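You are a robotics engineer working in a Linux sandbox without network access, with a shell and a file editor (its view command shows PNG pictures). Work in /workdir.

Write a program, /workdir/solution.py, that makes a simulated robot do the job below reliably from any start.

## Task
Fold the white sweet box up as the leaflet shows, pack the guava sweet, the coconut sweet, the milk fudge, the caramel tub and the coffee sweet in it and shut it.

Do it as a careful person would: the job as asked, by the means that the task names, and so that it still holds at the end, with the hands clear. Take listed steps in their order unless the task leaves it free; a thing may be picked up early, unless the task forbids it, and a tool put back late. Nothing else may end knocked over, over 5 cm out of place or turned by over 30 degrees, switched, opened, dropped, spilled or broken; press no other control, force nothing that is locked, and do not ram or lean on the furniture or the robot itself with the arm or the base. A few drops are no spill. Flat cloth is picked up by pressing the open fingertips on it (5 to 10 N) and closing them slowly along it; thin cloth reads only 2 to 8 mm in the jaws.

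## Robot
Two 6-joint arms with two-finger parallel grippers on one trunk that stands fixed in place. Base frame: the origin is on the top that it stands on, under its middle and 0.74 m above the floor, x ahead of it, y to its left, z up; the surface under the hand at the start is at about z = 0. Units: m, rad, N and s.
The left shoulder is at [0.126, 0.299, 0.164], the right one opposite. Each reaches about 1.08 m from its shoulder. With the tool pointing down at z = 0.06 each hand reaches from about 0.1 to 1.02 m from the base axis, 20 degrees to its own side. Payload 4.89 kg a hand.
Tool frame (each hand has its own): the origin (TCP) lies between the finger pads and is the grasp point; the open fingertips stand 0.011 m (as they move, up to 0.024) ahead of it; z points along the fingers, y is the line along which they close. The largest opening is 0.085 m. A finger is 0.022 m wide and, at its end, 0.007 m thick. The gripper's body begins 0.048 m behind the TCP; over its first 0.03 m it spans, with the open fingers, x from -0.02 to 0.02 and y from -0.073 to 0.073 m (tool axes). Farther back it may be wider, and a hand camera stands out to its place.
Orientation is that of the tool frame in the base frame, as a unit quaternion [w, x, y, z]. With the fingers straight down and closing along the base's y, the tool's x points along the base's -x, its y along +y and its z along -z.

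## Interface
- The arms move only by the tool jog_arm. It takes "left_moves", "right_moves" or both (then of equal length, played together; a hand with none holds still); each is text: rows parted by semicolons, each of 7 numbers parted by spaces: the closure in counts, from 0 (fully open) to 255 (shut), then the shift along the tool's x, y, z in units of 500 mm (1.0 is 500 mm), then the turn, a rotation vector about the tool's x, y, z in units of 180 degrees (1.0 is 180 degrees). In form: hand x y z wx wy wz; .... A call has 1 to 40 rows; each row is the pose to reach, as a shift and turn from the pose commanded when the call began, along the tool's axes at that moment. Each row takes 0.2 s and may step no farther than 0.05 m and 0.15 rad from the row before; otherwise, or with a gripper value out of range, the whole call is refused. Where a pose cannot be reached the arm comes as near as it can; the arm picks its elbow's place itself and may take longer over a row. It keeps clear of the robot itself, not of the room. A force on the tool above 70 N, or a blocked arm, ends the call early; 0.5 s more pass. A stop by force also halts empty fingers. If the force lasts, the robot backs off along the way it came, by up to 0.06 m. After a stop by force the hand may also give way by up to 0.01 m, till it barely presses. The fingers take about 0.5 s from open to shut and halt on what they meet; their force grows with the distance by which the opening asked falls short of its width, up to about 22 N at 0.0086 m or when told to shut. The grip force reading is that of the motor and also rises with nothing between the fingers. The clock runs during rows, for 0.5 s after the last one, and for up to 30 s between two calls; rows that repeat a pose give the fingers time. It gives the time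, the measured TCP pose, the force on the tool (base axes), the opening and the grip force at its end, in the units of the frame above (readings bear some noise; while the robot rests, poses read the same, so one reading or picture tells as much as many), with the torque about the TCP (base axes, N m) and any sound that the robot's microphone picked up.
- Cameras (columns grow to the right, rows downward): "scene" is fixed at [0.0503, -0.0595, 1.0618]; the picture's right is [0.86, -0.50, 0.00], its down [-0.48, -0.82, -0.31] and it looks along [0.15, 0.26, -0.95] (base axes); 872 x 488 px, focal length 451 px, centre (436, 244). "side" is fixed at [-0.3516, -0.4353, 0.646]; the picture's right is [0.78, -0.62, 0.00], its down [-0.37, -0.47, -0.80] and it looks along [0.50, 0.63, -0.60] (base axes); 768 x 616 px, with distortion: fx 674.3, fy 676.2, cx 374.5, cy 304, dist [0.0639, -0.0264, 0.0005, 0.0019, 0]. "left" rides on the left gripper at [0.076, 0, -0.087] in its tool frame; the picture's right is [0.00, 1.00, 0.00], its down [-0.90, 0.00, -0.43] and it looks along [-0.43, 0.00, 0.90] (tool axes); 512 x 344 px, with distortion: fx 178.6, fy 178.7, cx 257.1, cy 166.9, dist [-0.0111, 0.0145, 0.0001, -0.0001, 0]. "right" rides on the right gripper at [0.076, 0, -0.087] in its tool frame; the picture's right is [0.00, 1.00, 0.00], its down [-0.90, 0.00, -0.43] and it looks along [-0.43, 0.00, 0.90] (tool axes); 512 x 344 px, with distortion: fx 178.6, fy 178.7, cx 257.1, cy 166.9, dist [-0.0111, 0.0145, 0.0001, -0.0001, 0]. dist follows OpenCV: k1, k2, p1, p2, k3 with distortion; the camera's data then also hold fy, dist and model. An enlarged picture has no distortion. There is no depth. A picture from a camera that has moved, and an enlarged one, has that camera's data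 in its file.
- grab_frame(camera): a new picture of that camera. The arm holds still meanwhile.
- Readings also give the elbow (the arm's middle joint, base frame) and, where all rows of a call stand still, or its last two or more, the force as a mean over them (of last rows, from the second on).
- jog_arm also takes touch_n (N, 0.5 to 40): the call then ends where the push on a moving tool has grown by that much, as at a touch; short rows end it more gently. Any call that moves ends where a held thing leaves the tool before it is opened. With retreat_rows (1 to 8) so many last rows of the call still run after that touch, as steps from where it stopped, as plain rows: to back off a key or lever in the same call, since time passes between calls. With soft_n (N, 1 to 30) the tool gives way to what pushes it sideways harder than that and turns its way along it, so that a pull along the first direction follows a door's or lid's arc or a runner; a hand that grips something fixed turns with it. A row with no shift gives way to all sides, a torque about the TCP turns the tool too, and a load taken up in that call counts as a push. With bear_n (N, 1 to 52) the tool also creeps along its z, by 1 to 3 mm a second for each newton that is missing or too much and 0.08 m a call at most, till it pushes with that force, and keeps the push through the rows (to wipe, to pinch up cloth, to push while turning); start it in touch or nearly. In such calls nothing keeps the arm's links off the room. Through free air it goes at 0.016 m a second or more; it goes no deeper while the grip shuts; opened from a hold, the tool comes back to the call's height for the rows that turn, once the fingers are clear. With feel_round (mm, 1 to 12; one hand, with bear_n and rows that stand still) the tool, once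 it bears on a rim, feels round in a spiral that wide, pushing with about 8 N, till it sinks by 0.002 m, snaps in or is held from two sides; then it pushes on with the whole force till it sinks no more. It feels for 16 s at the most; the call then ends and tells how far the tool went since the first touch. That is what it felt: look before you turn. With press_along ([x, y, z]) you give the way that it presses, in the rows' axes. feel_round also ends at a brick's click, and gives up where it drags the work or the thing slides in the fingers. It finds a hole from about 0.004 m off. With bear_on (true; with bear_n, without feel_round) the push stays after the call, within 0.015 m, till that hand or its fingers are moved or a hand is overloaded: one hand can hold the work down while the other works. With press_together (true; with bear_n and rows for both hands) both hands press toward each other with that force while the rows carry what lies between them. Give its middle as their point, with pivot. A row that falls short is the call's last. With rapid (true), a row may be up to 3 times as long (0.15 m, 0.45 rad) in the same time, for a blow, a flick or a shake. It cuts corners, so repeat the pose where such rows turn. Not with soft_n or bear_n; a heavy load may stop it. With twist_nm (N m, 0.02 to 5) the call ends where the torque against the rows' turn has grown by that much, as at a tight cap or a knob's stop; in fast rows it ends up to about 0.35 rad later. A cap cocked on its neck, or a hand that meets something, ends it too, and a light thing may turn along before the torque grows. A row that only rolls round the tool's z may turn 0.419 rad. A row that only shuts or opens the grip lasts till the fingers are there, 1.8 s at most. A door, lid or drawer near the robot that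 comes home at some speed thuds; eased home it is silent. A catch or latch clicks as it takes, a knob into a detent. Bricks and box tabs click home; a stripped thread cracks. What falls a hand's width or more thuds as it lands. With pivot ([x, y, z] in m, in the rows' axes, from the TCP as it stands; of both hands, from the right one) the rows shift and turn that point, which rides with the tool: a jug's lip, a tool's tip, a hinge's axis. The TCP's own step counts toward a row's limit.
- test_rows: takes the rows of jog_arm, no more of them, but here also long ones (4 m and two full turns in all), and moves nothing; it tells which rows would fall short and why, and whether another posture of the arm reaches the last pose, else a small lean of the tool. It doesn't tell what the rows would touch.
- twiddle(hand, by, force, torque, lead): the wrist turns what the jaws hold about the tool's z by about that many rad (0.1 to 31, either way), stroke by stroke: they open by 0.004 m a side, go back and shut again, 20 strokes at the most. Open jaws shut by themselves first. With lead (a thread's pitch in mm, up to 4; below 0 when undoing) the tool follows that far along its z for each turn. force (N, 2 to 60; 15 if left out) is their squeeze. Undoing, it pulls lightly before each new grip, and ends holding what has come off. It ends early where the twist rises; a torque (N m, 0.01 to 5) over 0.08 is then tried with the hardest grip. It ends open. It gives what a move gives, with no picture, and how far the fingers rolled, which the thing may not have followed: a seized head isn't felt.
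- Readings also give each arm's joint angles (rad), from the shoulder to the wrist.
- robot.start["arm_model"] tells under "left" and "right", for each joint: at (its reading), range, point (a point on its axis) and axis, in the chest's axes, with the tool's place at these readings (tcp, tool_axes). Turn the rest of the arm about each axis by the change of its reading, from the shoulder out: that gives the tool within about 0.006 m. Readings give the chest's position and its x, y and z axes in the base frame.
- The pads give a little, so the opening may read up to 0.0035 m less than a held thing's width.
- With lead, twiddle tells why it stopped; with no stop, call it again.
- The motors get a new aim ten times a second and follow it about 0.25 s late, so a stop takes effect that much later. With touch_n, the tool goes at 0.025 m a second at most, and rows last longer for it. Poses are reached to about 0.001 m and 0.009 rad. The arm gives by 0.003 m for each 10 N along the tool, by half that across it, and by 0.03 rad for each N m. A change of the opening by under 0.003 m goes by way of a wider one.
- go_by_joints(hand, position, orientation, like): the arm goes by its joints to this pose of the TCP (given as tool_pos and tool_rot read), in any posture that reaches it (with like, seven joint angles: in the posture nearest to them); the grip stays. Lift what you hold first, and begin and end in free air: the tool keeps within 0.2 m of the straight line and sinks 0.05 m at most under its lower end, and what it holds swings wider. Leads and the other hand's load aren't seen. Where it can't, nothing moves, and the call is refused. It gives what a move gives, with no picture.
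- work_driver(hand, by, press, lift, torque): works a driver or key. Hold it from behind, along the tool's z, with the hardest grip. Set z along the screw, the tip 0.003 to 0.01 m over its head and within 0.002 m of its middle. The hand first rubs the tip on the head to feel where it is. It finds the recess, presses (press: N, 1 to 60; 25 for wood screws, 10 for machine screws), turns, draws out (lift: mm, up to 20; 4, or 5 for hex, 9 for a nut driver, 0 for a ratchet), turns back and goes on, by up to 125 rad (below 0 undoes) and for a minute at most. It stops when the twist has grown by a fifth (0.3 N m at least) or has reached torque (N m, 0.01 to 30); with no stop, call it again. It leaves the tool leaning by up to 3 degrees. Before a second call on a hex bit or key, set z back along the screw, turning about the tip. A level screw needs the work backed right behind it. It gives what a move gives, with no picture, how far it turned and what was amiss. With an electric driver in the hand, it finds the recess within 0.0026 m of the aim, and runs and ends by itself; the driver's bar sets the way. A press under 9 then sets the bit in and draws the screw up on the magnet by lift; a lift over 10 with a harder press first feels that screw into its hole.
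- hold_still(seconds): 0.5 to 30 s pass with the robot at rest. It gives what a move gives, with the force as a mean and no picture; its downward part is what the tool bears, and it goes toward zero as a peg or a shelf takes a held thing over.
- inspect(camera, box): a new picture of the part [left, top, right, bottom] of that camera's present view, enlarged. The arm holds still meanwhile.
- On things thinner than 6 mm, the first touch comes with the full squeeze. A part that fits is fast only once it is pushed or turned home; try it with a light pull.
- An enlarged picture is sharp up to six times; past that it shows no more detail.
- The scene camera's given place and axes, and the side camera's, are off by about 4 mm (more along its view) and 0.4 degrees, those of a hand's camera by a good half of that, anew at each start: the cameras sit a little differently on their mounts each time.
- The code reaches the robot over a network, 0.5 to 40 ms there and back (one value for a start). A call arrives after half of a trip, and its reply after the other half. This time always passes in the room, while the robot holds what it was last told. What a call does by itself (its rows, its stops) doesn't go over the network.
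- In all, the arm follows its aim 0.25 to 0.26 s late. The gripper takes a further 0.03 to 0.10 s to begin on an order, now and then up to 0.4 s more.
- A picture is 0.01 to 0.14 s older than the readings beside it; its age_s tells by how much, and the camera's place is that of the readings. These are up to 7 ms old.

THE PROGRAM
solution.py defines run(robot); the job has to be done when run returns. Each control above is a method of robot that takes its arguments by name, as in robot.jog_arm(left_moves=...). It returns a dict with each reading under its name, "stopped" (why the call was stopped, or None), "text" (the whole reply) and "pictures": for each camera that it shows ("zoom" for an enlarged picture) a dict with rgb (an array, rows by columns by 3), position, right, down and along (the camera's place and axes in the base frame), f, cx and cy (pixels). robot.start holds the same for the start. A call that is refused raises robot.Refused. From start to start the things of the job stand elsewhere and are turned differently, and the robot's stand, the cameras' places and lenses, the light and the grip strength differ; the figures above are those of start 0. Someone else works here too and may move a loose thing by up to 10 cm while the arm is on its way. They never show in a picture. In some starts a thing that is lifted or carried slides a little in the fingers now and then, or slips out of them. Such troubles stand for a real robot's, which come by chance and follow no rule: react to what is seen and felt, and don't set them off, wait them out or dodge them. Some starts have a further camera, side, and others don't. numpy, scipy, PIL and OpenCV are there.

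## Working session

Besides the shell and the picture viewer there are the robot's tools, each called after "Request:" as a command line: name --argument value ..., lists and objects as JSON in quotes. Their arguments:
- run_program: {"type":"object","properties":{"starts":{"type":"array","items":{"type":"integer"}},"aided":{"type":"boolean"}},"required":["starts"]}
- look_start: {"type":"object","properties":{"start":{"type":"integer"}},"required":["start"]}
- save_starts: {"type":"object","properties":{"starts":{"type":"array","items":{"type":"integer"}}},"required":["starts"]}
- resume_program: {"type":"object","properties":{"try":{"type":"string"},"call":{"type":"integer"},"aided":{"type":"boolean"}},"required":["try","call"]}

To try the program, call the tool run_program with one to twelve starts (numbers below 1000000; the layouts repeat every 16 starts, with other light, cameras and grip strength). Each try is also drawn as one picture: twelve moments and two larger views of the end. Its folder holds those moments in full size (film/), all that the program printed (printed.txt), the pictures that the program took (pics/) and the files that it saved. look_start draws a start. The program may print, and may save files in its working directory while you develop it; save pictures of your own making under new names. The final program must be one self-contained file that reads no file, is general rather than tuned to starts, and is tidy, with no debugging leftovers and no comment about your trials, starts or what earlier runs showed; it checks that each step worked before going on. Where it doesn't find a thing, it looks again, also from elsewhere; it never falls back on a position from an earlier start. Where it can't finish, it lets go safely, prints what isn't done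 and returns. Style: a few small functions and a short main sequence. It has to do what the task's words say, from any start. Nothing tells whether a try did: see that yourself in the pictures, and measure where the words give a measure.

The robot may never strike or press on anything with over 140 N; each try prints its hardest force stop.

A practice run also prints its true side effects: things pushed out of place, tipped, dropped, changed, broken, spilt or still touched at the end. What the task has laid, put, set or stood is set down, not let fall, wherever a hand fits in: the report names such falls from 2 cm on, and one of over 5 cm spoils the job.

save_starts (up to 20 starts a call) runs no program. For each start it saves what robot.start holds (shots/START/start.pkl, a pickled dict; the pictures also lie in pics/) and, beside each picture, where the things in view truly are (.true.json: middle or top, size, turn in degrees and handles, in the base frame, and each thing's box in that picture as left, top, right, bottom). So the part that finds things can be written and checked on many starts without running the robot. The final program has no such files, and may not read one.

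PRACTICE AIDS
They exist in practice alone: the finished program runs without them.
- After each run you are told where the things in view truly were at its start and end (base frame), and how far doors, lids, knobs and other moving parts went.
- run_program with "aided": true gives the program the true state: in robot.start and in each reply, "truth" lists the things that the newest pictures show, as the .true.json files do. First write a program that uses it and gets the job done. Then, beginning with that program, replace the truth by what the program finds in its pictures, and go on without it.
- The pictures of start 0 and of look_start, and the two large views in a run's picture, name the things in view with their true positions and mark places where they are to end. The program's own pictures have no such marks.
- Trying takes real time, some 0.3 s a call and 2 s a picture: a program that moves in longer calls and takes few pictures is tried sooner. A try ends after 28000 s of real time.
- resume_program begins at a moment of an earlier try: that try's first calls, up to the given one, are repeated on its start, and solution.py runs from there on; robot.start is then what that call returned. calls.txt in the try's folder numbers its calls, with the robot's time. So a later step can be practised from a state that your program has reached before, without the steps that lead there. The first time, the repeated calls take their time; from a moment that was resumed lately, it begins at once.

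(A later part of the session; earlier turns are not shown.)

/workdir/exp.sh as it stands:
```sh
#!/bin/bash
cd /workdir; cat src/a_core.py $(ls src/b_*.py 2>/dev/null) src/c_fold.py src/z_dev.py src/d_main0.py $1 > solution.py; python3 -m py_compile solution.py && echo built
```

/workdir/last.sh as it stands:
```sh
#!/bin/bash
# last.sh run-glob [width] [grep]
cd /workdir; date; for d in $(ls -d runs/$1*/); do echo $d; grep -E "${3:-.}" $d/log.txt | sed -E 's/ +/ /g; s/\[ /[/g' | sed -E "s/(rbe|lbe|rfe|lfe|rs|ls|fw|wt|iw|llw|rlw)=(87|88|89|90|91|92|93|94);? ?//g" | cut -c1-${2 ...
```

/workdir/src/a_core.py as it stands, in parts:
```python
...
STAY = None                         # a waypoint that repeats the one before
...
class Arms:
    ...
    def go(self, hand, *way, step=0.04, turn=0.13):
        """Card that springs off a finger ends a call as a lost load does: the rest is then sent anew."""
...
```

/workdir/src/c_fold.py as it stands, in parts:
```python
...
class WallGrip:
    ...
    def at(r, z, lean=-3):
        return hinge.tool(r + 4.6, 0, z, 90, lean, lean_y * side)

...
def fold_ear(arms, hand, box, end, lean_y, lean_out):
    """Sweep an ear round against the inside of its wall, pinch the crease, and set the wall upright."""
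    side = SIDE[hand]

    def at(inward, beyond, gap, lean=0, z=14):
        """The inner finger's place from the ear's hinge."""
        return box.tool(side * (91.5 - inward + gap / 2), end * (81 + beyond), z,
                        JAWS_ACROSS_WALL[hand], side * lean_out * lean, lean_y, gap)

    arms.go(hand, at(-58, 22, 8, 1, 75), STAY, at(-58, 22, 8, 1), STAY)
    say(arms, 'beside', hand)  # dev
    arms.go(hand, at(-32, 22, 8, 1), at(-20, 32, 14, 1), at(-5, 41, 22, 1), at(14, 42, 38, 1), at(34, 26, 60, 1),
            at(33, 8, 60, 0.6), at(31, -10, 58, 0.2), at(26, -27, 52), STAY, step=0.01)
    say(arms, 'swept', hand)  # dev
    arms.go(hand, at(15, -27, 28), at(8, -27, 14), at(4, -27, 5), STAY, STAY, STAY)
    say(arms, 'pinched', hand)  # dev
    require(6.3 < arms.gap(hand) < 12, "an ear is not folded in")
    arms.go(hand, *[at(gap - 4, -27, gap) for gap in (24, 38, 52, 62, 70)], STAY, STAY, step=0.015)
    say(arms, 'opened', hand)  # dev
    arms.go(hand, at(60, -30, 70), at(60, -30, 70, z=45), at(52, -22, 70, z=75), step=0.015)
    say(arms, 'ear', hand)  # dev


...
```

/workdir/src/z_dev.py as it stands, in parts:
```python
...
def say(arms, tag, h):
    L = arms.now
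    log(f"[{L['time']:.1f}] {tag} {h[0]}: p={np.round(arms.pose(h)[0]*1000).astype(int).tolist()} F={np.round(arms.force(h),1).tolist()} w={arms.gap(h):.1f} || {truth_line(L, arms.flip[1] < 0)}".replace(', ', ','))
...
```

Request:
run_program --starts '[3,6,14,9]' --aided true

```text
start 3: the program ran to its end; ended at 100 s after 43 calls; force stops 0; side effects: sweet box is still touched; sweet box left front ear is still touched; sweet box left back ear is still touched; picture: runs/045_start3/film.png
truly, at the start (base frame, m): white sweet box middle [0.107, 0.16, 0.002], turned 172.0 degrees; guava sweet middle [0.331, 0.303, 0.018], turned -87.0 degrees; white sweet box inside top [0.107, 0.159, 0.003], turned 172.0 degrees; coconut sweet middle [0.329, 0.213, 0.018], turned -91.0 degrees; milk fudge middle [0.327, 0.123, 0.018], turned -97.0 degrees; caramel tub middle [0.324, 0.033, 0.018], turned -91.0 degrees; coffee sweet middle [0.322, -0.057, 0.018], turned -88.0 degrees; sweet box leaflet middle [0.529, 0.156, 0.133], turned -90.0 degrees; yellow face cloth middle [0.356, 0.613, 0.02], its own corners [[0.258, 0.627, 0.003], [0.335, 0.555, 0.003], [0.529, 0.632, 0.003], [0.325, 0.723, 0.005]], 34% lying open; sweets board middle [0.327, 0.123, 0.005], turned -91.0 degrees; white sweet box left side middle [0.223, 0.144, 0.002], turned to 0.0 degrees (shut 90.0, open 0.0); white sweet box left back ear middle [0.207, 0.037, 0.002], turned to 0.0 degrees (shut 90.0, open 0.0); white sweet box left front ear middle [0.238, 0.253, 0.002], turned to -0.0 degrees (shut 90.0, open 0.0); white sweet box left lid wing middle [0.182, -0.068, 0.002], turned to 0.0 degrees (shut 90.0, open 0.0)
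truly, at the end (base frame, m): white sweet box middle [0.021, 0.214, 0.002], turned -173.0 degrees; guava sweet middle [0.331, 0.303, 0.018], turned -87.0 degrees; white sweet box inside top [0.022, 0.212, 0.003], turned -173.0 degrees; coconut sweet middle [0.329, 0.213, 0.018], turned -91.0 degrees; milk fudge middle [0.327, 0.123, 0.018], turned -97.0 degrees; caramel tub middle [0.324, 0.033, 0.018], turned -91.0 degrees; coffee sweet middle [0.322, -0.057, 0.018], turned -88.0 degrees; white sweet box left back ear middle [0.111, 0.116, 0.021], turned to 1.0 degrees (shut 90.0, open 0.0); white sweet box right side middle [-0.07, 0.202, 0.026], turned to 88.9 degrees (shut 90.0, open 0.0); white sweet box left side middle [0.098, 0.223, 0.022], turned to 125.5 degrees (shut 90.0, open 0.0); white sweet box back wall middle [0.035, 0.106, 0.002], turned to -0.0 degrees (shut 90.0, open 0.0); white sweet box right back ear middle [-0.076, 0.1, 0.026], turned to -44.1 degrees (shut 90.0, open 0.0); white sweet box front wall middle [0.008, 0.322, 0.002], turned to 0.7 degrees (shut 90.0, open 0.0); white sweet box right front ear middle [-0.103, 0.301, 0.026], turned to -44.0 degrees (shut 90.0, open 0.0); white sweet box left lid wing middle [0.154, 0.013, 0.002], turned to 0.2 degrees (shut 90.0, open 0.0); white sweet box wall top middle [0.004, 0.349, 0.002], turned to 0.0 degrees (shut 90.0, open 0.0)
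truly, parts that move: white sweet box left side turns from 90 (shut) to 0 (open) degrees: 0 at the start, 0 to 161.3 on the way, 125.5 at the end; white sweet box left back ear turns from 90 (shut) to 0 (open) degrees: 0 at the start, -78.9 to 1 on the way, 1 at the end; white sweet box left front ear turns from 90 (shut) to 0 (open) degrees: -0 at the start, -78.9 to 0.1 on the way, -78.9 at the end; white sweet box left lid wing turns from 90 (shut) to 0 (open) degrees: 0 at the start, 0 to 0.2 on the way, 0.2 at the end; white sweet box lid flap turns from 90 (shut) to 0 (open) degrees: 0 at the start, 0 to 0 on the way, 0 at the end; white sweet box lid turns from 90 (shut) to 0 (open) degrees: 0 at the start, -0.1 to 0 on the way, -0.1 at the end; white sweet box back wall turns from 90 (shut) to 0 (open) degrees: -0 at the start, -0 to 0.3 on the way, -0 at the end; white sweet box front wall turns from 90 (shut) to 0 (open) degrees: -0 at the start, -0 to 0.7 on the way, 0.7 at the end
FAILED an ear is not folded in

start 6: the program ran to its end; ended at 103 s after 39 calls; force stops 0; side effects: sweet box is still touched; sweet box left side is still touched; sweet box left back ear is still touched; picture: runs/045_start6/film.png
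truly, at the start (base frame, m): white sweet box middle [0.011, 0.201, 0.002], turned 162.0 degrees; guava sweet middle [0.253, 0.349, 0.018], turned -86.0 degrees; white sweet box inside top [0.01, 0.199, 0.003], turned 162.0 degrees; coconut sweet middle [0.252, 0.259, 0.018], turned -90.0 degrees; milk fudge middle [0.252, 0.169, 0.018], turned -96.0 degrees; caramel tub middle [0.251, 0.079, 0.018], turned -90.0 degrees; coffee sweet middle [0.251, -0.011, 0.018], turned -87.0 degrees; sweet box leaflet middle [0.455, 0.163, 0.133], turned -103.0 degrees; sweets board middle [0.252, 0.169, 0.005], turned -90.0 degrees; yellow face cloth middle [0.306, 0.663, 0.02], its own corners [[0.208, 0.677, 0.003], [0.285, 0.605, 0.003], [0.479, 0.682, 0.003], [0.275, 0.773, 0.005]], 34% lying open; white sweet box left side middle [0.121, 0.166, 0.002], turned to 0.0 degrees (shut 90.0, open 0.0); white sweet box left back ear middle [0.088, 0.063, 0.002], turned to 0.0 degrees (shut 90.0, open 0.0); white sweet box left front ear middle [0.155, 0.271, 0.002], turned to -0.0 degrees (shut 90.0, open 0.0); red sock middle [0.295, -0.303, 0.008], its own corners (two of the hem, then the upper outer ends) [[0.153, -0.271, 0.012], [0.289, -0.369, 0.008], [0.446, -0.291, 0.011], [0.418, -0.242, 0.016]], the middle of its top edge [0.266, -0.299, 0.006], 100% lying open; red sock middle [0.294, -0.299, 0.002], its own corners (two of the hem, then the upper outer ends) [[0.152, -0.267, 0.004], [0.289, -0.366, 0.002], [0.447, -0.288, 0.003], [0.417, -0.236, 0.006]], the middle of its top edge [0.266, -0.295, 0.001], 100% lying open; white sweet box left lid wing middle [0.046, -0.036, 0.002], turned to 0.0 degrees (shut 90.0, open 0.0)
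truly, at the end (base frame, m): white sweet box middle [0.025, 0.21, 0.002], turned -173.0 degrees; guava sweet middle [0.253, 0.349, 0.018], turned -86.0 degrees; white sweet box inside top [0.025, 0.208, 0.003], turned -173.0 degrees; coconut sweet middle [0.252, 0.259, 0.018], turned -90.0 degrees; milk fudge middle [0.252, 0.169, 0.018], turned -96.0 degrees; caramel tub middle [0.251, 0.079, 0.018], turned -90.0 degrees; coffee sweet middle [0.251, -0.011, 0.018], turned -87.0 degrees; white sweet box left back ear middle [0.126, 0.113, 0.026], turned to 7.0 degrees (shut 90.0, open 0.0); white sweet box right side middle [-0.067, 0.199, 0.026], turned to 88.7 degrees (shut 90.0, open 0.0); white sweet box left side middle [0.116, 0.221, 0.026], turned to 88.0 degrees (shut 90.0, open 0.0); white sweet box back wall middle [0.038, 0.102, 0.002], turned to 0.1 degrees (shut 90.0, open 0.0); white sweet box front wall middle [0.012, 0.318, 0.002], turned to 0.8 degrees (shut 90.0, open 0.0); white sweet box right back ear middle [-0.074, 0.097, 0.026], turned to -44.1 degrees (shut 90.0, open 0.0); white sweet box right front ear middle [-0.099, 0.297, 0.026], turned to -44.1 degrees (shut 90.0, open 0.0); sweets board middle [0.252, 0.169, 0.005], turned -90.0 degrees; white sweet box left lid wing middle [0.156, 0.008, 0.002], turned to 0.2 degrees (shut 90.0, open 0.0)
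truly, parts that move: white sweet box left side turns from 90 (shut) to 0 (open) degrees: 0 at the start, 0 to 161.2 on the way, 88 at the end; white sweet box left back ear turns from 90 (shut) to 0 (open) degrees: 0 at the start, -78.9 to 7 on the way, 7 at the end; white sweet box left front ear turns from 90 (shut) to 0 (open) degrees: -0 at the start, -78.9 to -0 on the way, -78.9 at the end; white sweet box left lid wing turns from 90 (shut) to 0 (open) degrees: 0 at the start, 0 to 0.2 on the way, 0.2 at the end; white sweet box front wall turns from 90 (shut) to 0 (open) degrees: -0 at the start, -0 to 0.9 on the way, 0.8 at the end; white sweet box wall top turns from 90 (shut) to 0 (open) degrees: -0 at the start, -0 to -0 on the way, -0 at the end; white sweet box right back ear turns from 90 (shut) to 0 (open) degrees: 0 at the start, -78.9 to 0.1 on the way, -44.1 at the end; white sweet box right side turns from 90 (shut) to 0 (open) degrees: -0 at the start, -0 to 161.4 on the way, 88.7 at the end
FAILED an ear is not folded in

start 14: the program ran to its end; ended at 137 s after 52 calls; force stops 0; side effects: sweet box right side is still touched; sweet box left side is still touched; picture: runs/045_start14/film.png
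truly, at the start (base frame, m): white sweet box middle [0.026, -0.148, 0.002], turned -179.0 degrees; guava sweet middle [0.244, 0.044, 0.018], turned -81.0 degrees; white sweet box inside top [0.026, -0.15, 0.003], turned -179.0 degrees; coconut sweet middle [0.252, -0.046, 0.018], turned -85.0 degrees; milk fudge middle [0.26, -0.136, 0.018], turned -91.0 degrees; caramel tub middle [0.268, -0.225, 0.018], turned -85.0 degrees; coffee sweet middle [0.277, -0.315, 0.018], turned -82.0 degrees; sweet box leaflet middle [0.44, -0.107, 0.133], turned -88.0 degrees; red sock middle [0.295, -0.603, 0.008], its own corners (two of the hem, then the upper outer ends) [[0.153, -0.571, 0.012], [0.289, -0.669, 0.008], [0.446, -0.591, 0.011], [0.418, -0.542, 0.016]], the middle of its top edge [0.266, -0.599, 0.006], 100% lying open; red sock middle [0.295, -0.599, 0.002], its own corners (two of the hem, then the upper outer ends) [[0.152, -0.567, 0.004], [0.289, -0.666, 0.002], [0.447, -0.588, 0.003], [0.417, -0.536, 0.006]], the middle of its top edge [0.266, -0.595, 0.001], 100% lying open; sweets board middle [0.26, -0.136, 0.005], turned -85.0 degrees; white sweet box left lid wing middle [0.135, -0.362, 0.002], turned to 0.0 degrees (shut 90.0, open 0.0); white sweet box left side middle [0.142, -0.146, 0.002], turned to 0.0 degrees (shut 90.0, open 0.0); white sweet box left front ear middle [0.14, -0.036, 0.002], turned to -0.0 degrees (shut 90.0, open 0.0)
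truly, at the end (base frame, m): white sweet box middle [0.033, -0.194, 0.005], turned 1.0 degrees; guava sweet middle [0.244, 0.044, 0.018], turned -81.0 degrees; white sweet box inside top [0.033, -0.192, 0.006], turned 1.0 degrees; coconut sweet middle [0.252, -0.046, 0.018], turned -85.0 degrees; milk fudge middle [0.26, -0.136, 0.018], turned -91.0 degrees; caramel tub middle [0.268, -0.225, 0.018], turned -85.0 degrees; coffee sweet middle [0.277, -0.315, 0.018], turned -82.0 degrees; white sweet box right side middle [0.133, -0.192, 0.028], turned to 69.8 degrees (shut 90.0, open 0.0); white sweet box left side middle [-0.046, -0.194, 0.026], turned to 120.3 degrees (shut 90.0, open 0.0); white sweet box left back ear middle [-0.054, -0.087, 0.026], turned to -16.5 degrees (shut 90.0, open 0.0); white sweet box right front ear middle [0.152, -0.295, 0.026], turned to -39.4 degrees (shut 90.0, open 0.0); white sweet box back wall middle [0.032, -0.085, 0.002], turned to 2.4 degrees (shut 90.0, open 0.0); white sweet box right back ear middle [0.106, -0.112, 0.034], turned to 92.1 degrees (shut 90.0, open 0.0); white sweet box front wall middle [0.035, -0.302, 0.01], turned to 0.3 degrees (shut 90.0, open 0.0); white sweet box wall top middle [0.035, -0.33, 0.011], turned to -0.0 degrees (shut 90.0, open 0.0); white sweet box left front ear middle [-0.062, -0.295, 0.041], turned to -43.8 degrees (shut 90.0, open 0.0)
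truly, parts that move: white sweet box left lid wing turns from 90 (shut) to 0 (open) degrees: 0 at the start, 0 to 0.1 on the way, 0.1 at the end; white sweet box left side turns from 90 (shut) to 0 (open) degrees: 0 at the start, 0 to 161.3 on the way, 120.3 at the end; white sweet box left front ear turns from 90 (shut) to 0 (open) degrees: -0 at the start, -78.9 to 0.3 on the way, -43.8 at the end; white sweet box inner wall turns from 90 (shut) to 0 (open) degrees: 0 at the start, 0 to 0 on the way, -0 at the end; white sweet box wall top turns from 90 (shut) to 0 (open) degrees: -0 at the start, -0 to -0 on the way, -0 at the end; white sweet box left back ear turns from 90 (shut) to 0 (open) degrees: 0 at the start, -78.9 to 0.3 on the way, -16.5 at the end; white sweet box back wall turns from 90 (shut) to 0 (open) degrees: -0 at the start, -0 to 2.5 on the way, 2.4 at the end; white sweet box lid turns from 90 (shut) to 0 (open) degrees: 0 at the start, -0.1 to 0 on the way, -0.1 at the end
FAILED an ear is not folded in

start 9: the program ran to its end; ended at 143 s after 53 calls; force stops 0; side effects: sweet box right side is still touched; sweet box left side is still touched; picture: runs/045_start9/film.png
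truly, at the start (base frame, m): white sweet box middle [0.047, -0.157, 0.002], turned 180.0 degrees; guava sweet middle [0.281, 0.044, 0.018], turned -88.0 degrees; white sweet box inside top [0.047, -0.158, 0.003], turned 180.0 degrees; coconut sweet middle [0.278, -0.046, 0.018], turned -92.0 degrees; milk fudge middle [0.275, -0.136, 0.018], turned -98.0 degrees; caramel tub middle [0.271, -0.226, 0.018], turned -92.0 degrees; coffee sweet middle [0.268, -0.316, 0.018], turned -89.0 degrees; sweet box leaflet middle [0.44, -0.148, 0.133], turned -89.0 degrees; sweets board middle [0.275, -0.136, 0.005], turned -92.0 degrees; red sock middle [0.294, -0.603, 0.008], its own corners (two of the hem, then the upper outer ends) [[0.153, -0.571, 0.012], [0.289, -0.669, 0.008], [0.446, -0.591, 0.011], [0.418, -0.542, 0.016]], the middle of its top edge [0.266, -0.599, 0.006], 100% lying open; red sock middle [0.294, -0.599, 0.002], its own corners (two of the hem, then the upper outer ends) [[0.152, -0.567, 0.004], [0.289, -0.666, 0.002], [0.447, -0.588, 0.003], [0.417, -0.536, 0.006]], the middle of its top edge [0.266, -0.595, 0.001], 100% lying open; white sweet box left front ear middle [0.163, -0.048, 0.002], turned to -0.0 degrees (shut 90.0, open 0.0); white sweet box left side middle [0.163, -0.158, 0.002], turned to 0.0 degrees (shut 90.0, open 0.0); white sweet box left back ear middle [0.162, -0.266, 0.002], turned to 0.0 degrees (shut 90.0, open 0.0)
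truly, at the end (base frame, m): white sweet box middle [0.034, -0.19, 0.004], turned 0.0 degrees; guava sweet middle [0.281, 0.044, 0.018], turned -88.0 degrees; white sweet box inside top [0.034, -0.189, 0.006], turned 0.0 degrees; coconut sweet middle [0.278, -0.046, 0.018], turned -92.0 degrees; milk fudge middle [0.275, -0.136, 0.018], turned -98.0 degrees; caramel tub middle [0.271, -0.226, 0.018], turned -92.0 degrees; coffee sweet middle [0.268, -0.316, 0.018], turned -89.0 degrees; white sweet box right side middle [0.133, -0.19, 0.028], turned to 71.1 degrees (shut 90.0, open 0.0); white sweet box left side middle [-0.046, -0.19, 0.026], turned to 118.1 degrees (shut 90.0, open 0.0); white sweet box left back ear middle [-0.051, -0.082, 0.025], turned to -11.1 degrees (shut 90.0, open 0.0); white sweet box right front ear middle [0.15, -0.294, 0.025], turned to -36.5 degrees (shut 90.0, open 0.0); white sweet box back wall middle [0.034, -0.082, 0.002], turned to 1.8 degrees (shut 90.0, open 0.0); white sweet box right back ear middle [0.107, -0.109, 0.034], turned to 91.7 degrees (shut 90.0, open 0.0); white sweet box front wall middle [0.034, -0.299, 0.008], turned to 0.1 degrees (shut 90.0, open 0.0); white sweet box wall top middle [0.034, -0.327, 0.009], turned to 0.0 degrees (shut 90.0, open 0.0); white sweet box left front ear middle [-0.064, -0.291, 0.039], turned to -43.7 degrees (shut 90.0, open 0.0)
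truly, parts that move: white sweet box left front ear turns from 90 (shut) to 0 (open) degrees: -0 at the start, -78.9 to 0.2 on the way, -43.7 at the end; white sweet box left side turns from 90 (shut) to 0 (open) degrees: 0 at the start, 0 to 161.3 on the way, 118.1 at the end; white sweet box left back ear turns from 90 (shut) to 0 (open) degrees: 0 at the start, -78.9 to 0.3 on the way, -11.1 at the end; white sweet box inner wall turns from 90 (shut) to 0 (open) degrees: 0 at the start, 0 to 0 on the way, 0 at the end; white sweet box wall top turns from 90 (shut) to 0 (open) degrees: -0 at the start, -0 to -0 on the way, 0 at the end; white sweet box front wall turns from 90 (shut) to 0 (open) degrees: -0 at the start, -0 to 0.3 on the way, 0.1 at the end; white sweet box left lid wing turns from 90 (shut) to 0 (open) degrees: 0 at the start, 0 to 0.1 on the way, 0.1 at the end; white sweet box back wall turns from 90 (shut) to 0 (open) degrees: -0 at the start, -0.2 to 2 on the way, 1.8 at the end
FAILED an ear is not folded in
```

```bash
cd /workdir; ./last.sh 045 170 'swept|pinched|FAIL|carried|heard|rim43|rolled l|end |!'
```

```text
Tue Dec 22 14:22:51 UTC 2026
runs/045_start14/
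[59.8] carried l: p=[123,195,49] F=[0.4,0.1,3.9] w=3.1 || BOX [29,194,2] 0 t0; rbe=-44; rfe=-44; 
[102.8] carried l: p=[-63,170,49] F=[-0.1,1.1,0.6] w=2.9 || BOX [30,194,2] 0 t0; lbe=-44; lfe=-44; rbe=-44; 
[115.4] swept r: p=[122,137,35] F=[-0.7,0.5,0.5] w=52.1 || BOX [30,193,2] 0 t0; lbe=-44; lfe=-44; rbe=146; 
[117.5] pinched r: p=[120,137,38] F=[-0.4,0.2,-1.2] w=8.1 || BOX [31,193,2] 0 t0; lbe=-44; lfe=-44; rbe=172; 
[134.5] swept l: p=[-62,140,36] F=[-2.5,-2.4,3.5] w=53.6 || BOX [33,194,5] -1 t2; bw=2; lbe=-15; lfe=-44; ls=141; rfe=-39; rs=70
[136.9] pinched l: p=[-60,141,39] F=[-2.9,1.0,-0.1] w=5.6 || BOX [33,194,5] -1 t2; bw=2; lbe=-16; lfe=-44; ls=120; rfe=-39; rs=70
FAILED an ear is not folded in
[136.9] end r: p=[140,230,47] F=[2.6,-0.9,5.2] w=2.9 || BOX [33,194,5] -1 t2; bw=2; lbe=-16; lfe=-44; ls=120; rfe=-39; rs=70
[136.9] end l: p=[-60,141,39] F=[-2.9,1.0,-0.1] w=5.6 || BOX [33,194,5] -1 t2; bw=2; lbe=-16; lfe=-44; ls=120; rfe=-39; rs=70
runs/045_start3/
[62.2] carried l: p=[-62,170,49] F=[-0.6,1.0,-0.1] w=3.0 || BOX [30,193,2] 0 t0; rbe=-44; rfe=-44; 
[97.1] swept r: p=[122,138,35] F=[1.4,-2.2,3.8] w=55.5 || BOX [22,214,2] 7 t0; ls=135; rbe=-44; rfe=-44; 
[99.6] pinched r: p=[121,138,38] F=[5.1,-1.1,0.3] w=4.9 || BOX [21,214,2] 7 t0; lbe=1; ls=126; rbe=-44; rfe=-44; 
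FAILED an ear is not folded in
[99.6] end r: p=[121,138,38] F=[5.1,-1.1,0.3] w=4.9 || BOX [21,214,2] 7 t0; lbe=1; ls=126; rbe=-44; rfe=-44; 
[99.6] end l: p=[-15,204,29] F=[-1.7,3.7,12.4] w=0.0 || BOX [21,214,2] 7 t0; lbe=1; ls=126; rbe=-44; rfe=-44; 
runs/045_start6/
[56.7] carried l: p=[-63,170,49] F=[0.2,0.5,-0.3] w=2.9 || BOX [30,194,2] 0 t0; rbe=-44; rfe=-44; 
[91.6] swept r: p=[121,139,35] F=[0.5,-0.4,3.4] w=57.6 || BOX [25,210,2] 7 t0; fw=1; lbe=5; rbe=-44; rfe=-44; 
[102.9] pinched r: p=[121,138,37] F=[2.4,-0.8,-0.2] w=35.9 || BOX [25,210,2] 7 t0; fw=1; lbe=7; rbe=-44; rfe=-44; 
FAILED an ear is not folded in
[102.9] end r: p=[121,138,37] F=[2.4,-0.8,-0.2] w=35.9 || BOX [25,210,2] 7 t0; fw=1; lbe=7; rbe=-44; rfe=-44; 
[102.9] end l: p=[-15,204,28] F=[-1.4,2.7,12.6] w=0.0 || BOX [25,210,2] 7 t0; fw=1; lbe=7; rbe=-44; rfe=-44; 
runs/045_start9/
[61.6] carried l: p=[123,194,48] F=[0.0,0.2,-0.1] w=2.8 || BOX [29,191,2] 0 t0; rbe=-44; rfe=-44; 
[104.3] carried l: p=[-63,169,50] F=[0.1,0.4,0.1] w=2.9 || BOX [30,191,2] 0 t0; lbe=-44; lfe=-44; rbe=-44; 
[117.2] swept r: p=[121,138,34] F=[-0.4,-0.9,0.2] w=53.1 || BOX [30,191,2] 0 t0; lbe=-44; lfe=-44; rbe=147; rfe=-44; 
[119.4] pinched r: p=[120,137,37] F=[-3.1,-0.0,-0.2] w=8.4 || BOX [30,190,2] 0 t0; lbe=-44; lfe=-44; rbe=172; rfe=-44; 
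[141.3] swept l: p=[-62,140,38] F=[-0.8,0.1,3.1] w=54.9 || BOX [34,190,4] 0 t2; bw=2; lbe=-10; lfe=-44; ls=140; rfe=-36; rs=72
[143.4] pinched l: p=[-61,141,40] F=[-3.3,-0.4,0.1] w=5.6 || BOX [34,190,4] 0 t2; bw=2; lbe=-11; lfe=-44; ls=118; rfe=-36; rs=71
FAILED an ear is not folded in
[143.4] end r: p=[139,230,46] F=[3.0,0.8,-0.4] w=3.6 || BOX [34,190,4] 0 t2; bw=2; lbe=-11; lfe=-44; ls=118; rfe=-36; rs=71
[143.4] end l: p=[-61,141,40] F=[-3.3,-0.4,0.1] w=5.6 || BOX [34,190,4] 0 t2; bw=2; lbe=-11; lfe=-44; ls=118; rfe=-36; rs=71
```

```bash
cd /workdir; python3 - <<'E'
s=open('src/c_fold.py').read()
s=s.replace("def at(inward, beyond, gap, lean=0, z=14):","def at(inward, beyond, gap, lean=0, z=11):")
s=s.replace('''    arms.go(hand, at(-58, 22, 8, 1, 75), STAY, at(-58, 22, 8, 1), STAY)
''','''    # the ear would jam on the flat panels beside it if its wall leant inward
    arms.go(hand, at(20, -27, 40, z=75), STAY, at(20, -27, 40, z=30), at(4, -27, 32, z=30), at(-6, -27, 30, z=30), STAY,
            at(6, -27, 32, z=30), at(6, -27, 32, z=75))
    say(arms, 'leant', hand)  # dev
    arms.go(hand, at(-58, 22, 8, 1, 75), STAY, at(-58, 22, 8, 1), STAY)
''')
open('src/c_fold.py','w').write(s)
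E
./exp.sh; LIM=0.03 python3 dev/mock.py 3 14 2>&1 | tail -20
```

```text
built
start 3 time 392 calls 157
start 14 time 420 calls 166
```

Request:
run_program --starts '[3,6,14,9]' --aided true

```text
start 3: the program ran to its end; ended at 145 s after 59 calls; force stops 0; side effects: sweet box right side is still touched; sweet box right front ear is still touched; sweet box left side is still touched; picture: runs/046_start3/film.png
truly, at the start (base frame, m): white sweet box middle [0.107, 0.16, 0.002], turned 172.0 degrees; guava sweet middle [0.331, 0.303, 0.018], turned -87.0 degrees; white sweet box inside top [0.107, 0.159, 0.003], turned 172.0 degrees; coconut sweet middle [0.329, 0.213, 0.018], turned -91.0 degrees; milk fudge middle [0.327, 0.123, 0.018], turned -97.0 degrees; caramel tub middle [0.324, 0.033, 0.018], turned -91.0 degrees; coffee sweet middle [0.322, -0.057, 0.018], turned -88.0 degrees; sweet box leaflet middle [0.529, 0.156, 0.133], turned -90.0 degrees; yellow face cloth middle [0.356, 0.613, 0.02], its own corners [[0.258, 0.627, 0.003], [0.335, 0.555, 0.003], [0.529, 0.632, 0.003], [0.325, 0.723, 0.005]], 34% lying open; sweets board middle [0.327, 0.123, 0.005], turned -91.0 degrees; white sweet box left side middle [0.223, 0.144, 0.002], turned to 0.0 degrees (shut 90.0, open 0.0); white sweet box left back ear middle [0.207, 0.037, 0.002], turned to 0.0 degrees (shut 90.0, open 0.0); white sweet box left front ear middle [0.238, 0.253, 0.002], turned to -0.0 degrees (shut 90.0, open 0.0); white sweet box left lid wing middle [0.182, -0.068, 0.002], turned to 0.0 degrees (shut 90.0, open 0.0)
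truly, at the end (base frame, m): white sweet box middle [0.037, 0.138, 0.005], turned -174.0 degrees; guava sweet middle [0.331, 0.303, 0.018], turned -87.0 degrees; white sweet box inside top [0.038, 0.136, 0.006], turned -174.0 degrees; coconut sweet middle [0.329, 0.213, 0.018], turned -91.0 degrees; milk fudge middle [0.327, 0.123, 0.018], turned -97.0 degrees; caramel tub middle [0.324, 0.033, 0.018], turned -91.0 degrees; coffee sweet middle [0.322, -0.057, 0.018], turned -88.0 degrees; white sweet box right front ear middle [-0.055, 0.18, 0.029], turned to 172.0 degrees (shut 90.0, open 0.0); white sweet box left side middle [0.137, 0.148, 0.029], turned to 69.2 degrees (shut 90.0, open 0.0); white sweet box left front ear middle [0.139, 0.255, 0.025], turned to -27.3 degrees (shut 90.0, open 0.0); white sweet box right side middle [-0.054, 0.128, 0.029], turned to 89.8 degrees (shut 90.0, open 0.0); white sweet box front wall middle [0.026, 0.246, 0.005], turned to -0.8 degrees (shut 90.0, open 0.0); white sweet box wall top middle [0.024, 0.274, 0.005], turned to -0.0 degrees (shut 90.0, open 0.0); white sweet box left back ear middle [0.119, 0.066, 0.038], turned to 92.2 degrees (shut 90.0, open 0.0); white sweet box inner wall middle [0.021, 0.301, 0.005], turned to -0.0 degrees (shut 90.0, open 0.0); white sweet box right back ear middle [-0.019, 0.052, 0.028], turned to 92.0 degrees (shut 90.0, open 0.0)
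truly, parts that move: white sweet box left side turns from 90 (shut) to 0 (open) degrees: 0 at the start, 0 to 161.1 on the way, 69.2 at the end; white sweet box left back ear turns from 90 (shut) to 0 (open) degrees: 0 at the start, -78.9 to 172 on the way, 92.2 at the end; white sweet box left front ear turns from 90 (shut) to 0 (open) degrees: -0 at the start, -78.9 to -0 on the way, -27.3 at the end; white sweet box left lid wing turns from 90 (shut) to 0 (open) degrees: 0 at the start, 0 to 0 on the way, 0 at the end; white sweet box lid flap turns from 90 (shut) to 0 (open) degrees: 0 at the start, 0 to 0 on the way, 0 at the end; white sweet box lid turns from 90 (shut) to 0 (open) degrees: 0 at the start, -0.1 to 0 on the way, -0 at the end; white sweet box back wall turns from 90 (shut) to 0 (open) degrees: -0 at the start, -0 to 2.3 on the way, 1.4 at the end; white sweet box front wall turns from 90 (shut) to 0 (open) degrees: -0 at the start, -0.8 to 0.1 on the way, -0.8 at the end
FAILED an ear is not folded in

start 6: the program ran to its end; ended at 414 s after 173 calls; force stops 0; side effects: none; picture: runs/046_start6/film.png
truly, at the start (base frame, m): white sweet box middle [0.011, 0.201, 0.002], turned 162.0 degrees; guava sweet middle [0.253, 0.349, 0.018], turned -86.0 degrees; white sweet box inside top [0.01, 0.199, 0.003], turned 162.0 degrees; coconut sweet middle [0.252, 0.259, 0.018], turned -90.0 degrees; milk fudge middle [0.252, 0.169, 0.018], turned -96.0 degrees; caramel tub middle [0.251, 0.079, 0.018], turned -90.0 degrees; coffee sweet middle [0.251, -0.011, 0.018], turned -87.0 degrees; sweet box leaflet middle [0.455, 0.163, 0.133], turned -103.0 degrees; sweets board middle [0.252, 0.169, 0.005], turned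 -90.0 degrees; yellow face cloth middle [0.306, 0.663, 0.02], its own corners [[0.208, 0.677, 0.003], [0.285, 0.605, 0.003], [0.479, 0.682, 0.003], [0.275, 0.773, 0.005]], 34% lying open; white sweet box left side middle [0.121, 0.166, 0.002], turned to 0.0 degrees (shut 90.0, open 0.0); white sweet box left back ear middle [0.088, 0.063, 0.002], turned to 0.0 degrees (shut 90.0, open 0.0); white sweet box left front ear middle [0.155, 0.271, 0.002], turned to -0.0 degrees (shut 90.0, open 0.0); red sock middle [0.295, -0.303, 0.008], its own corners (two of the hem, then the upper outer ends) [[0.153, -0.271, 0.012], [0.289, -0.369, 0.008], [0.446, -0.291, 0.011], [0.418, -0.242, 0.016]], the middle of its top edge [0.266, -0.299, 0.006], 100% lying open; red sock middle [0.294, -0.299, 0.002], its own corners (two of the hem, then the upper outer ends) [[0.152, -0.267, 0.004], [0.289, -0.366, 0.002], [0.447, -0.288, 0.003], [0.417, -0.236, 0.006]], the middle of its top edge [0.266, -0.295, 0.001], 100% lying open; white sweet box left lid wing middle [0.046, -0.036, 0.002], turned to 0.0 degrees (shut 90.0, open 0.0)
truly, at the end (base frame, m): white sweet box middle [0.102, 0.192, 0.002], turned 90.0 degrees; guava sweet middle [0.13, 0.223, 0.012], turned -90.0 degrees; white sweet box inside top [0.1, 0.192, 0.003], turned 90.0 degrees; coconut sweet middle [0.07, 0.247, 0.012], turned -90.0 degrees; milk fudge middle [0.07, 0.193, 0.012], turned -90.0 degrees; caramel tub middle [0.07, 0.144, 0.012], turned -90.0 degrees; coffee sweet middle [0.132, 0.166, 0.012], turned -90.0 degrees; white sweet box wall top middle [0.183, 0.192, 0.051], turned to 88.4 degrees (shut 90.0, open 0.0); white sweet box lid middle [0.095, 0.192, 0.05], turned to 92.8 degrees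 (shut 90.0, open 0.0); white sweet box lid flap middle [0.175, 0.192, 0.03], turned to 86.9 degrees (shut 90.0, open 0.0); white sweet box inner wall middle [0.179, 0.192, 0.027], turned to 90.8 degrees (shut 90.0, open 0.0); white sweet box front wall middle [0.186, 0.192, 0.026], turned to 89.4 degrees (shut 90.0, open 0.0); white sweet box right front ear middle [0.183, 0.255, 0.026], turned to 89.6 degrees (shut 90.0, open 0.0); white sweet box left front ear middle [0.183, 0.131, 0.025], turned to 89.6 degrees (shut 90.0, open 0.0); white sweet box back wall middle [0.017, 0.192, 0.026], turned to 87.4 degrees (shut 90.0, open 0.0); white sweet box right lid wing middle [0.098, 0.28, 0.031], turned to 87.9 degrees (shut 90.0, open 0.0)
truly, parts that move: white sweet box left side turns from 90 (shut) to 0 (open) degrees: 0 at the start, 0 to 161.2 on the way, 91.2 at the end; white sweet box left back ear turns from 90 (shut) to 0 (open) degrees: 0 at the start, -78.9 to 172 on the way, 89.5 at the end; white sweet box left front ear turns from 90 (shut) to 0 (open) degrees: -0 at the start, -78.9 to 172 on the way, 89.6 at the end; white sweet box left lid wing turns from 90 (shut) to 0 (open) degrees: 0 at the start, -0.2 to 151 on the way, 90.1 at the end; white sweet box front wall turns from 90 (shut) to 0 (open) degrees: -0 at the start, -0.7 to 90.6 on the way, 89.4 at the end; white sweet box wall top turns from 90 (shut) to 0 (open) degrees: -0 at the start, -0 to 97.8 on the way, 88.4 at the end; white sweet box right back ear turns from 90 (shut) to 0 (open) degrees: 0 at the start, -78.8 to 172 on the way, 89.4 at the end; white sweet box right side turns from 90 (shut) to 0 (open) degrees: -0 at the start, -0 to 161.5 on the way, 90.2 at the end

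start 14: the program ran to its end; ended at 228 s after 96 calls; force stops 0; side effects: sweet box is still touched; sweet box front is still touched; sweet box inner is still touched; picture: runs/046_start14/film.png
truly, at the start (base frame, m): white sweet box middle [0.026, -0.148, 0.002], turned -179.0 degrees; guava sweet middle [0.244, 0.044, 0.018], turned -81.0 degrees; white sweet box inside top [0.026, -0.15, 0.003], turned -179.0 degrees; coconut sweet middle [0.252, -0.046, 0.018], turned -85.0 degrees; milk fudge middle [0.26, -0.136, 0.018], turned -91.0 degrees; caramel tub middle [0.268, -0.225, 0.018], turned -85.0 degrees; coffee sweet middle [0.277, -0.315, 0.018], turned -82.0 degrees; sweet box leaflet middle [0.44, -0.107, 0.133], turned -88.0 degrees; red sock middle [0.295, -0.603, 0.008], its own corners (two of the hem, then the upper outer ends) [[0.153, -0.571, 0.012], [0.289, -0.669, 0.008], [0.446, -0.591, 0.011], [0.418, -0.542, 0.016]], the middle of its top edge [0.266, -0.599, 0.006], 100% lying open; red sock middle [0.295, -0.599, 0.002], its own corners (two of the hem, then the upper outer ends) [[0.152, -0.567, 0.004], [0.289, -0.666, 0.002], [0.447, -0.588, 0.003], [0.417, -0.536, 0.006]], the middle of its top edge [0.266, -0.595, 0.001], 100% lying open; sweets board middle [0.26, -0.136, 0.005], turned -85.0 degrees; white sweet box left lid wing middle [0.135, -0.362, 0.002], turned to 0.0 degrees (shut 90.0, open 0.0); white sweet box left side middle [0.142, -0.146, 0.002], turned to 0.0 degrees (shut 90.0, open 0.0); white sweet box left front ear middle [0.14, -0.036, 0.002], turned to -0.0 degrees (shut 90.0, open 0.0)
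truly, at the end (base frame, m): white sweet box middle [-0.001, -0.203, 0.006], turned 90.0 degrees; guava sweet middle [0.244, 0.044, 0.018], turned -81.0 degrees; white sweet box inside top [-0.002, -0.203, 0.007], turned 90.0 degrees; coconut sweet middle [0.252, -0.046, 0.018], turned -85.0 degrees; milk fudge middle [0.26, -0.136, 0.018], turned -91.0 degrees; caramel tub middle [0.268, -0.225, 0.018], turned -85.0 degrees; coffee sweet middle [0.277, -0.315, 0.018], turned -82.0 degrees; white sweet box inner wall middle [0.072, -0.203, 0.037], turned to 95.1 degrees (shut 90.0, open 0.0); white sweet box front wall middle [0.083, -0.203, 0.035], turned to 89.0 degrees (shut 90.0, open 0.0); white sweet box wall top middle [0.078, -0.203, 0.06], turned to 75.2 degrees (shut 90.0, open 0.0); white sweet box back wall middle [-0.109, -0.203, 0.001], turned to 3.3 degrees (shut 90.0, open 0.0); white sweet box right front ear middle [0.079, -0.141, 0.035], turned to 89.6 degrees (shut 90.0, open 0.0); white sweet box left back ear middle [-0.082, -0.267, 0.026], turned to 90.7 degrees (shut 90.0, open 0.0); white sweet box left front ear middle [0.079, -0.265, 0.035], turned to 89.6 degrees (shut 90.0, open 0.0); white sweet box right back ear middle [-0.082, -0.139, 0.026], turned to 91.0 degrees (shut 90.0, open 0.0); white sweet box right side middle [-0.002, -0.112, 0.031], turned to 90.1 degrees (shut 90.0, open 0.0)
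truly, parts that move: white sweet box left lid wing turns from 90 (shut) to 0 (open) degrees: 0 at the start, 0 to 0.1 on the way, 0.1 at the end; white sweet box left side turns from 90 (shut) to 0 (open) degrees: 0 at the start, 0 to 161.4 on the way, 89.4 at the end; white sweet box left front ear turns from 90 (shut) to 0 (open) degrees: -0 at the start, -78.9 to 172 on the way, 89.6 at the end; white sweet box inner wall turns from 90 (shut) to 0 (open) degrees: 0 at the start, 0 to 95.1 on the way, 95.1 at the end; white sweet box wall top turns from 90 (shut) to 0 (open) degrees: -0 at the start, -0 to 97.5 on the way, 75.2 at the end; white sweet box left back ear turns from 90 (shut) to 0 (open) degrees: 0 at the start, -78.9 to 172 on the way, 90.7 at the end; white sweet box back wall turns from 90 (shut) to 0 (open) degrees: -0 at the start, -0.3 to 3.3 on the way, 3.3 at the end; white sweet box lid turns from 90 (shut) to 0 (open) degrees: 0 at the start, -1.1 to 0 on the way, -1.1 at the end
FAILED the inner wall does not close on the ears

start 9: the program ran to its end; ended at 142 s after 54 calls; force stops 0; side effects: sweet box right side is still touched; picture: runs/046_start9/film.png
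truly, at the start (base frame, m): white sweet box middle [0.047, -0.157, 0.002], turned 180.0 degrees; guava sweet middle [0.281, 0.044, 0.018], turned -88.0 degrees; white sweet box inside top [0.047, -0.158, 0.003], turned 180.0 degrees; coconut sweet middle [0.278, -0.046, 0.018], turned -92.0 degrees; milk fudge middle [0.275, -0.136, 0.018], turned -98.0 degrees; caramel tub middle [0.271, -0.226, 0.018], turned -92.0 degrees; coffee sweet middle [0.268, -0.316, 0.018], turned -89.0 degrees; sweet box leaflet middle [0.44, -0.148, 0.133], turned -89.0 degrees; sweets board middle [0.275, -0.136, 0.005], turned -92.0 degrees; red sock middle [0.294, -0.603, 0.008], its own corners (two of the hem, then the upper outer ends) [[0.153, -0.571, 0.012], [0.289, -0.669, 0.008], [0.446, -0.591, 0.011], [0.418, -0.542, 0.016]], the middle of its top edge [0.266, -0.599, 0.006], 100% lying open; red sock middle [0.294, -0.599, 0.002], its own corners (two of the hem, then the upper outer ends) [[0.152, -0.567, 0.004], [0.289, -0.666, 0.002], [0.447, -0.588, 0.003], [0.417, -0.536, 0.006]], the middle of its top edge [0.266, -0.595, 0.001], 100% lying open; white sweet box left front ear middle [0.163, -0.048, 0.002], turned to -0.0 degrees (shut 90.0, open 0.0); white sweet box left side middle [0.163, -0.158, 0.002], turned to 0.0 degrees (shut 90.0, open 0.0); white sweet box left back ear middle [0.162, -0.266, 0.002], turned to 0.0 degrees (shut 90.0, open 0.0)
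truly, at the end (base frame, m): white sweet box middle [0.035, -0.192, 0.004], turned 0.0 degrees; guava sweet middle [0.281, 0.044, 0.018], turned -88.0 degrees; white sweet box inside top [0.035, -0.191, 0.005], turned 0.0 degrees; coconut sweet middle [0.278, -0.046, 0.018], turned -92.0 degrees; milk fudge middle [0.275, -0.136, 0.018], turned -98.0 degrees; caramel tub middle [0.271, -0.226, 0.018], turned -92.0 degrees; coffee sweet middle [0.268, -0.316, 0.018], turned -89.0 degrees; white sweet box right side middle [0.132, -0.192, 0.027], turned to 75.9 degrees (shut 90.0, open 0.0); white sweet box right front ear middle [0.152, -0.294, 0.025], turned to -42.5 degrees (shut 90.0, open 0.0); white sweet box right back ear middle [0.106, -0.112, 0.032], turned to 91.8 degrees (shut 90.0, open 0.0); white sweet box front wall middle [0.035, -0.301, 0.006], turned to 0.2 degrees (shut 90.0, open 0.0); white sweet box wall top middle [0.035, -0.329, 0.007], turned to -0.0 degrees (shut 90.0, open 0.0); white sweet box inner wall middle [0.035, -0.357, 0.008], turned to -0.0 degrees (shut 90.0, open 0.0); sweets board middle [0.275, -0.136, 0.005], turned -92.0 degrees; white sweet box left side middle [-0.057, -0.192, 0.028], turned to 88.6 degrees (shut 90.0, open 0.0); white sweet box back wall middle [0.035, -0.084, 0.002], turned to 1.4 degrees (shut 90.0, open 0.0)
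truly, parts that move: white sweet box left front ear turns from 90 (shut) to 0 (open) degrees: -0 at the start, -78.8 to 0.4 on the way, -44.1 at the end; white sweet box left side turns from 90 (shut) to 0 (open) degrees: 0 at the start, 0 to 161.4 on the way, 88.6 at the end; white sweet box left back ear turns from 90 (shut) to 0 (open) degrees: 0 at the start, -78.9 to 0.3 on the way, -44.2 at the end; white sweet box inner wall turns from 90 (shut) to 0 (open) degrees: 0 at the start, 0 to 0 on the way, -0 at the end; white sweet box wall top turns from 90 (shut) to 0 (open) degrees: -0 at the start, -0 to -0 on the way, -0 at the end; white sweet box front wall turns from 90 (shut) to 0 (open) degrees: -0 at the start, -0 to 0.4 on the way, 0.2 at the end; white sweet box left lid wing turns from 90 (shut) to 0 (open) degrees: 0 at the start, 0 to 0 on the way, 0 at the end; white sweet box back wall turns from 90 (shut) to 0 (open) degrees: -0 at the start, -0.2 to 1.4 on the way, 1.4 at the end
FAILED the side wall is not between the fingers
```

```bash
cd /workdir; ./last.sh 046 170 'leant|swept|FAIL|heard|rim43|rolled l|end |!'
```

```text
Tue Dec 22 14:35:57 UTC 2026
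runs/046_start14/
[112.4] leant r: p=[131,136,97] F=[0.3,-0.6,-0.7] w=31.6 || BOX [31,191,2] 0 t0; lbe=-44; lfe=-44; rbe=-44; rs=83
[118.2] swept r: p=[123,137,30] F=[-1.1,0.7,0.0] w=52.3 || BOX [31,191,2] 0 t0; lbe=-44; lfe=-44; rbe=147; 
[134.3] leant l: p=[-71,140,100] F=[0.1,-0.1,-0.7] w=31.6 || BOX [29,196,6] -2 t2; bw=2; lbe=-42; ls=82; rfe=-39; rs=70
[140.4] swept l: p=[-61,139,31] F=[0.3,-0.4,-0.1] w=52.3 || BOX [30,197,5] -2 t2; bw=2; lbe=143; rfe=-35; rs=69
[150.9] leant l: p=[-71,202,100] F=[1.0,-0.8,0.0] w=32.0 || BOX [29,155,3] -1 t1; lfe=-43; ls=78; rfe=-22; rs=69
[157.0] swept l: p=[-62,202,31] F=[0.5,0.7,0.8] w=52.6 || BOX [30,152,2] 0 t1; fw=-1; lfe=150; rfe=-17; rs=69
[179.7] leant r: p=[56,104,101] F=[-0.3,-1.0,-0.7] w=32.7 || BOX [0,205,1] -90 t0; l=-1; rfe=-30; rs=81
[185.6] swept r: p=[56,114,34] F=[0.5,-0.2,0.6] w=51.6 || BOX [0,205,1] -90 t0; l=-1; rfe=148; 
FAILED the inner wall does not close on the ears
[227.7] end r: p=[76,193,44] F=[12.1,-0.9,0.2] w=16.5 || BOX [-1,203,6] -90 t3; bw=3; iw=95; wt=75
[227.7] end l: p=[-81,213,24] F=[-7.0,1.8,31.3] w=0.2 || BOX [-1,203,6] -90 t3; bw=3; iw=95; wt=75
runs/046_start3/
[92.5] leant r: p=[132,138,97] F=[-0.3,0.4,-0.3] w=31.7 || BOX [31,190,2] 0 t0; lbe=-44; ls=83; rbe=-44; rfe=-44; 
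[98.3] swept r: p=[122,139,32] F=[-0.2,0.4,0.3] w=52.5 || BOX [31,190,2] 0 t0; lbe=148; lfe=-43; rbe=-44; rfe=-44; 
[119.7] leant l: p=[-71,143,98] F=[-0.1,-0.2,0.6] w=32.1 || BOX [33,192,5] -1 t2; bw=2; lfe=-40; ls=70; rbe=-43; rs=77
[125.7] swept l: p=[-61,140,32] F=[-0.2,-1.4,-0.7] w=52.6 || BOX [30,197,4] -4 t2; bw=2; lfe=-32; ls=70; rbe=140; 
[136.4] leant l: p=[-71,203,100] F=[-0.1,1.0,-1.5] w=32.0 || BOX [31,151,4] -1 t2; lfe=-32; ls=70; rfe=-44; rs=76
[142.4] swept l: p=[-61,203,33] F=[0.0,0.9,1.5] w=51.9 || BOX [39,134,5] 8 t1; fw=-1; lfe=-33; ls=69; rbe=107; rfe=124; 
FAILED an ear is not folded in
[144.5] end r: p=[138,190,45] F=[3.0,-3.4,-0.3] w=5.1 || BOX [37,138,5] 6 t1; fw=-1; lfe=-27; ls=69; rfe=172; 
[144.5] end l: p=[-60,204,36] F=[-2.4,2.0,0.2] w=6.2 || BOX [37,138,5] 6 t1; fw=-1; lfe=-27; ls=69; rfe=172; 
runs/046_start6/
[88.7] leant r: p=[132,138,98] F=[0.7,0.7,-0.7] w=31.9 || BOX [30,192,2] 0 t0; lbe=-44; ls=83; rbe=-44; rfe=-44; 
[94.5] swept r: p=[121,138,32] F=[-0.4,-0.1,-0.3] w=52.1 || BOX [30,192,2] 0 t0; lbe=148; rbe=-44; rfe=-44; 
[111.0] leant l: p=[-71,140,100] F=[0.4,-0.5,-0.2] w=32.0 || BOX [31,193,6] -1 t2; bw=2; lfe=-37; ls=70; rbe=-42; rs=81
[117.0] swept l: p=[-63,140,32] F=[-0.5,-1.3,0.6] w=52.4 || BOX [32,193,4] -1 t2; bw=2; lfe=-33; ls=70; rbe=147; rs=86
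[127.2] leant l: p=[-71,203,100] F=[0.0,0.3,1.3] w=31.5 || BOX [30,152,4] -1 t2; lfe=-30; ls=69; rfe=-44; rs=76
[133.2] swept l: p=[-62,201,33] F=[1.3,0.2,-0.6] w=52.7 || BOX [31,151,4] 0 t2; lfe=-29; ls=69; rfe=149; 
[156.0] leant r: p=[57,103,100] F=[0.1,-0.1,0.1] w=32.0 || BOX [-2,204,1] -90 t0; l=-1; lfe=-35; ls=82; 
[161.8] swept r: p=[56,113,33] F=[0.2,-0.2,0.7] w=52.4 || BOX [-2,204,1] -90 t0; l=-1; lfe=145; 
 [214.1] ! heard: click, click
[217.4] rim43 r: p=[77,206,76] F=[0.5,-9.0,22.6] w=0.1 || BOX [-2,203,1] -90 t0; 
[247.6] rolled l: p=[-169,246,153] F=[-2.8,3.6,2.7] w=5.0 || BOX [31,193,2] -91 t0; l=2; lf=-45; rlw=148; 
[273.3] rolled l: p=[-168,142,154] F=[-3.8,-4.9,3.8] w=5.1 || BOX [31,193,2] -90 t0; lf=-61; llw=151; 
 [369.5] ! the right forearm leant on something, up to 6 N
[413.6] end r: p=[146,194,166] F=[0.5,-0.3,-0.6] w=0.0 || BOX [102,192,2] -90 t0; bw=87; l=93; lf=87; 
runs/046_start9/
[118.6] leant r: p=[132,137,97] F=[-1.4,0.8,-0.7] w=32.3 || BOX [32,192,2] 0 t0; lbe=-44; lfe=-44; rbe=-44; rs=83
[124.5] swept r: p=[122,137,31] F=[-0.1,0.4,-0.1] w=52.5 || BOX [32,192,2] 0 t0; lbe=-44; lfe=-44; rbe=145; 
FAILED the side wall is not between the fingers
[142.5] end r: p=[139,230,48] F=[1.5,0.2,4.9] w=5.6 || BOX [35,192,4] 0 t1; bw=1; rfe=-42; rs=76
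[142.5] end l: p=[-194,200,144] F=[0.6,0.1,-0.3] w=0.1 || BOX [35,192,4] 0 t1; bw=1; rfe=-42; rs=76
```

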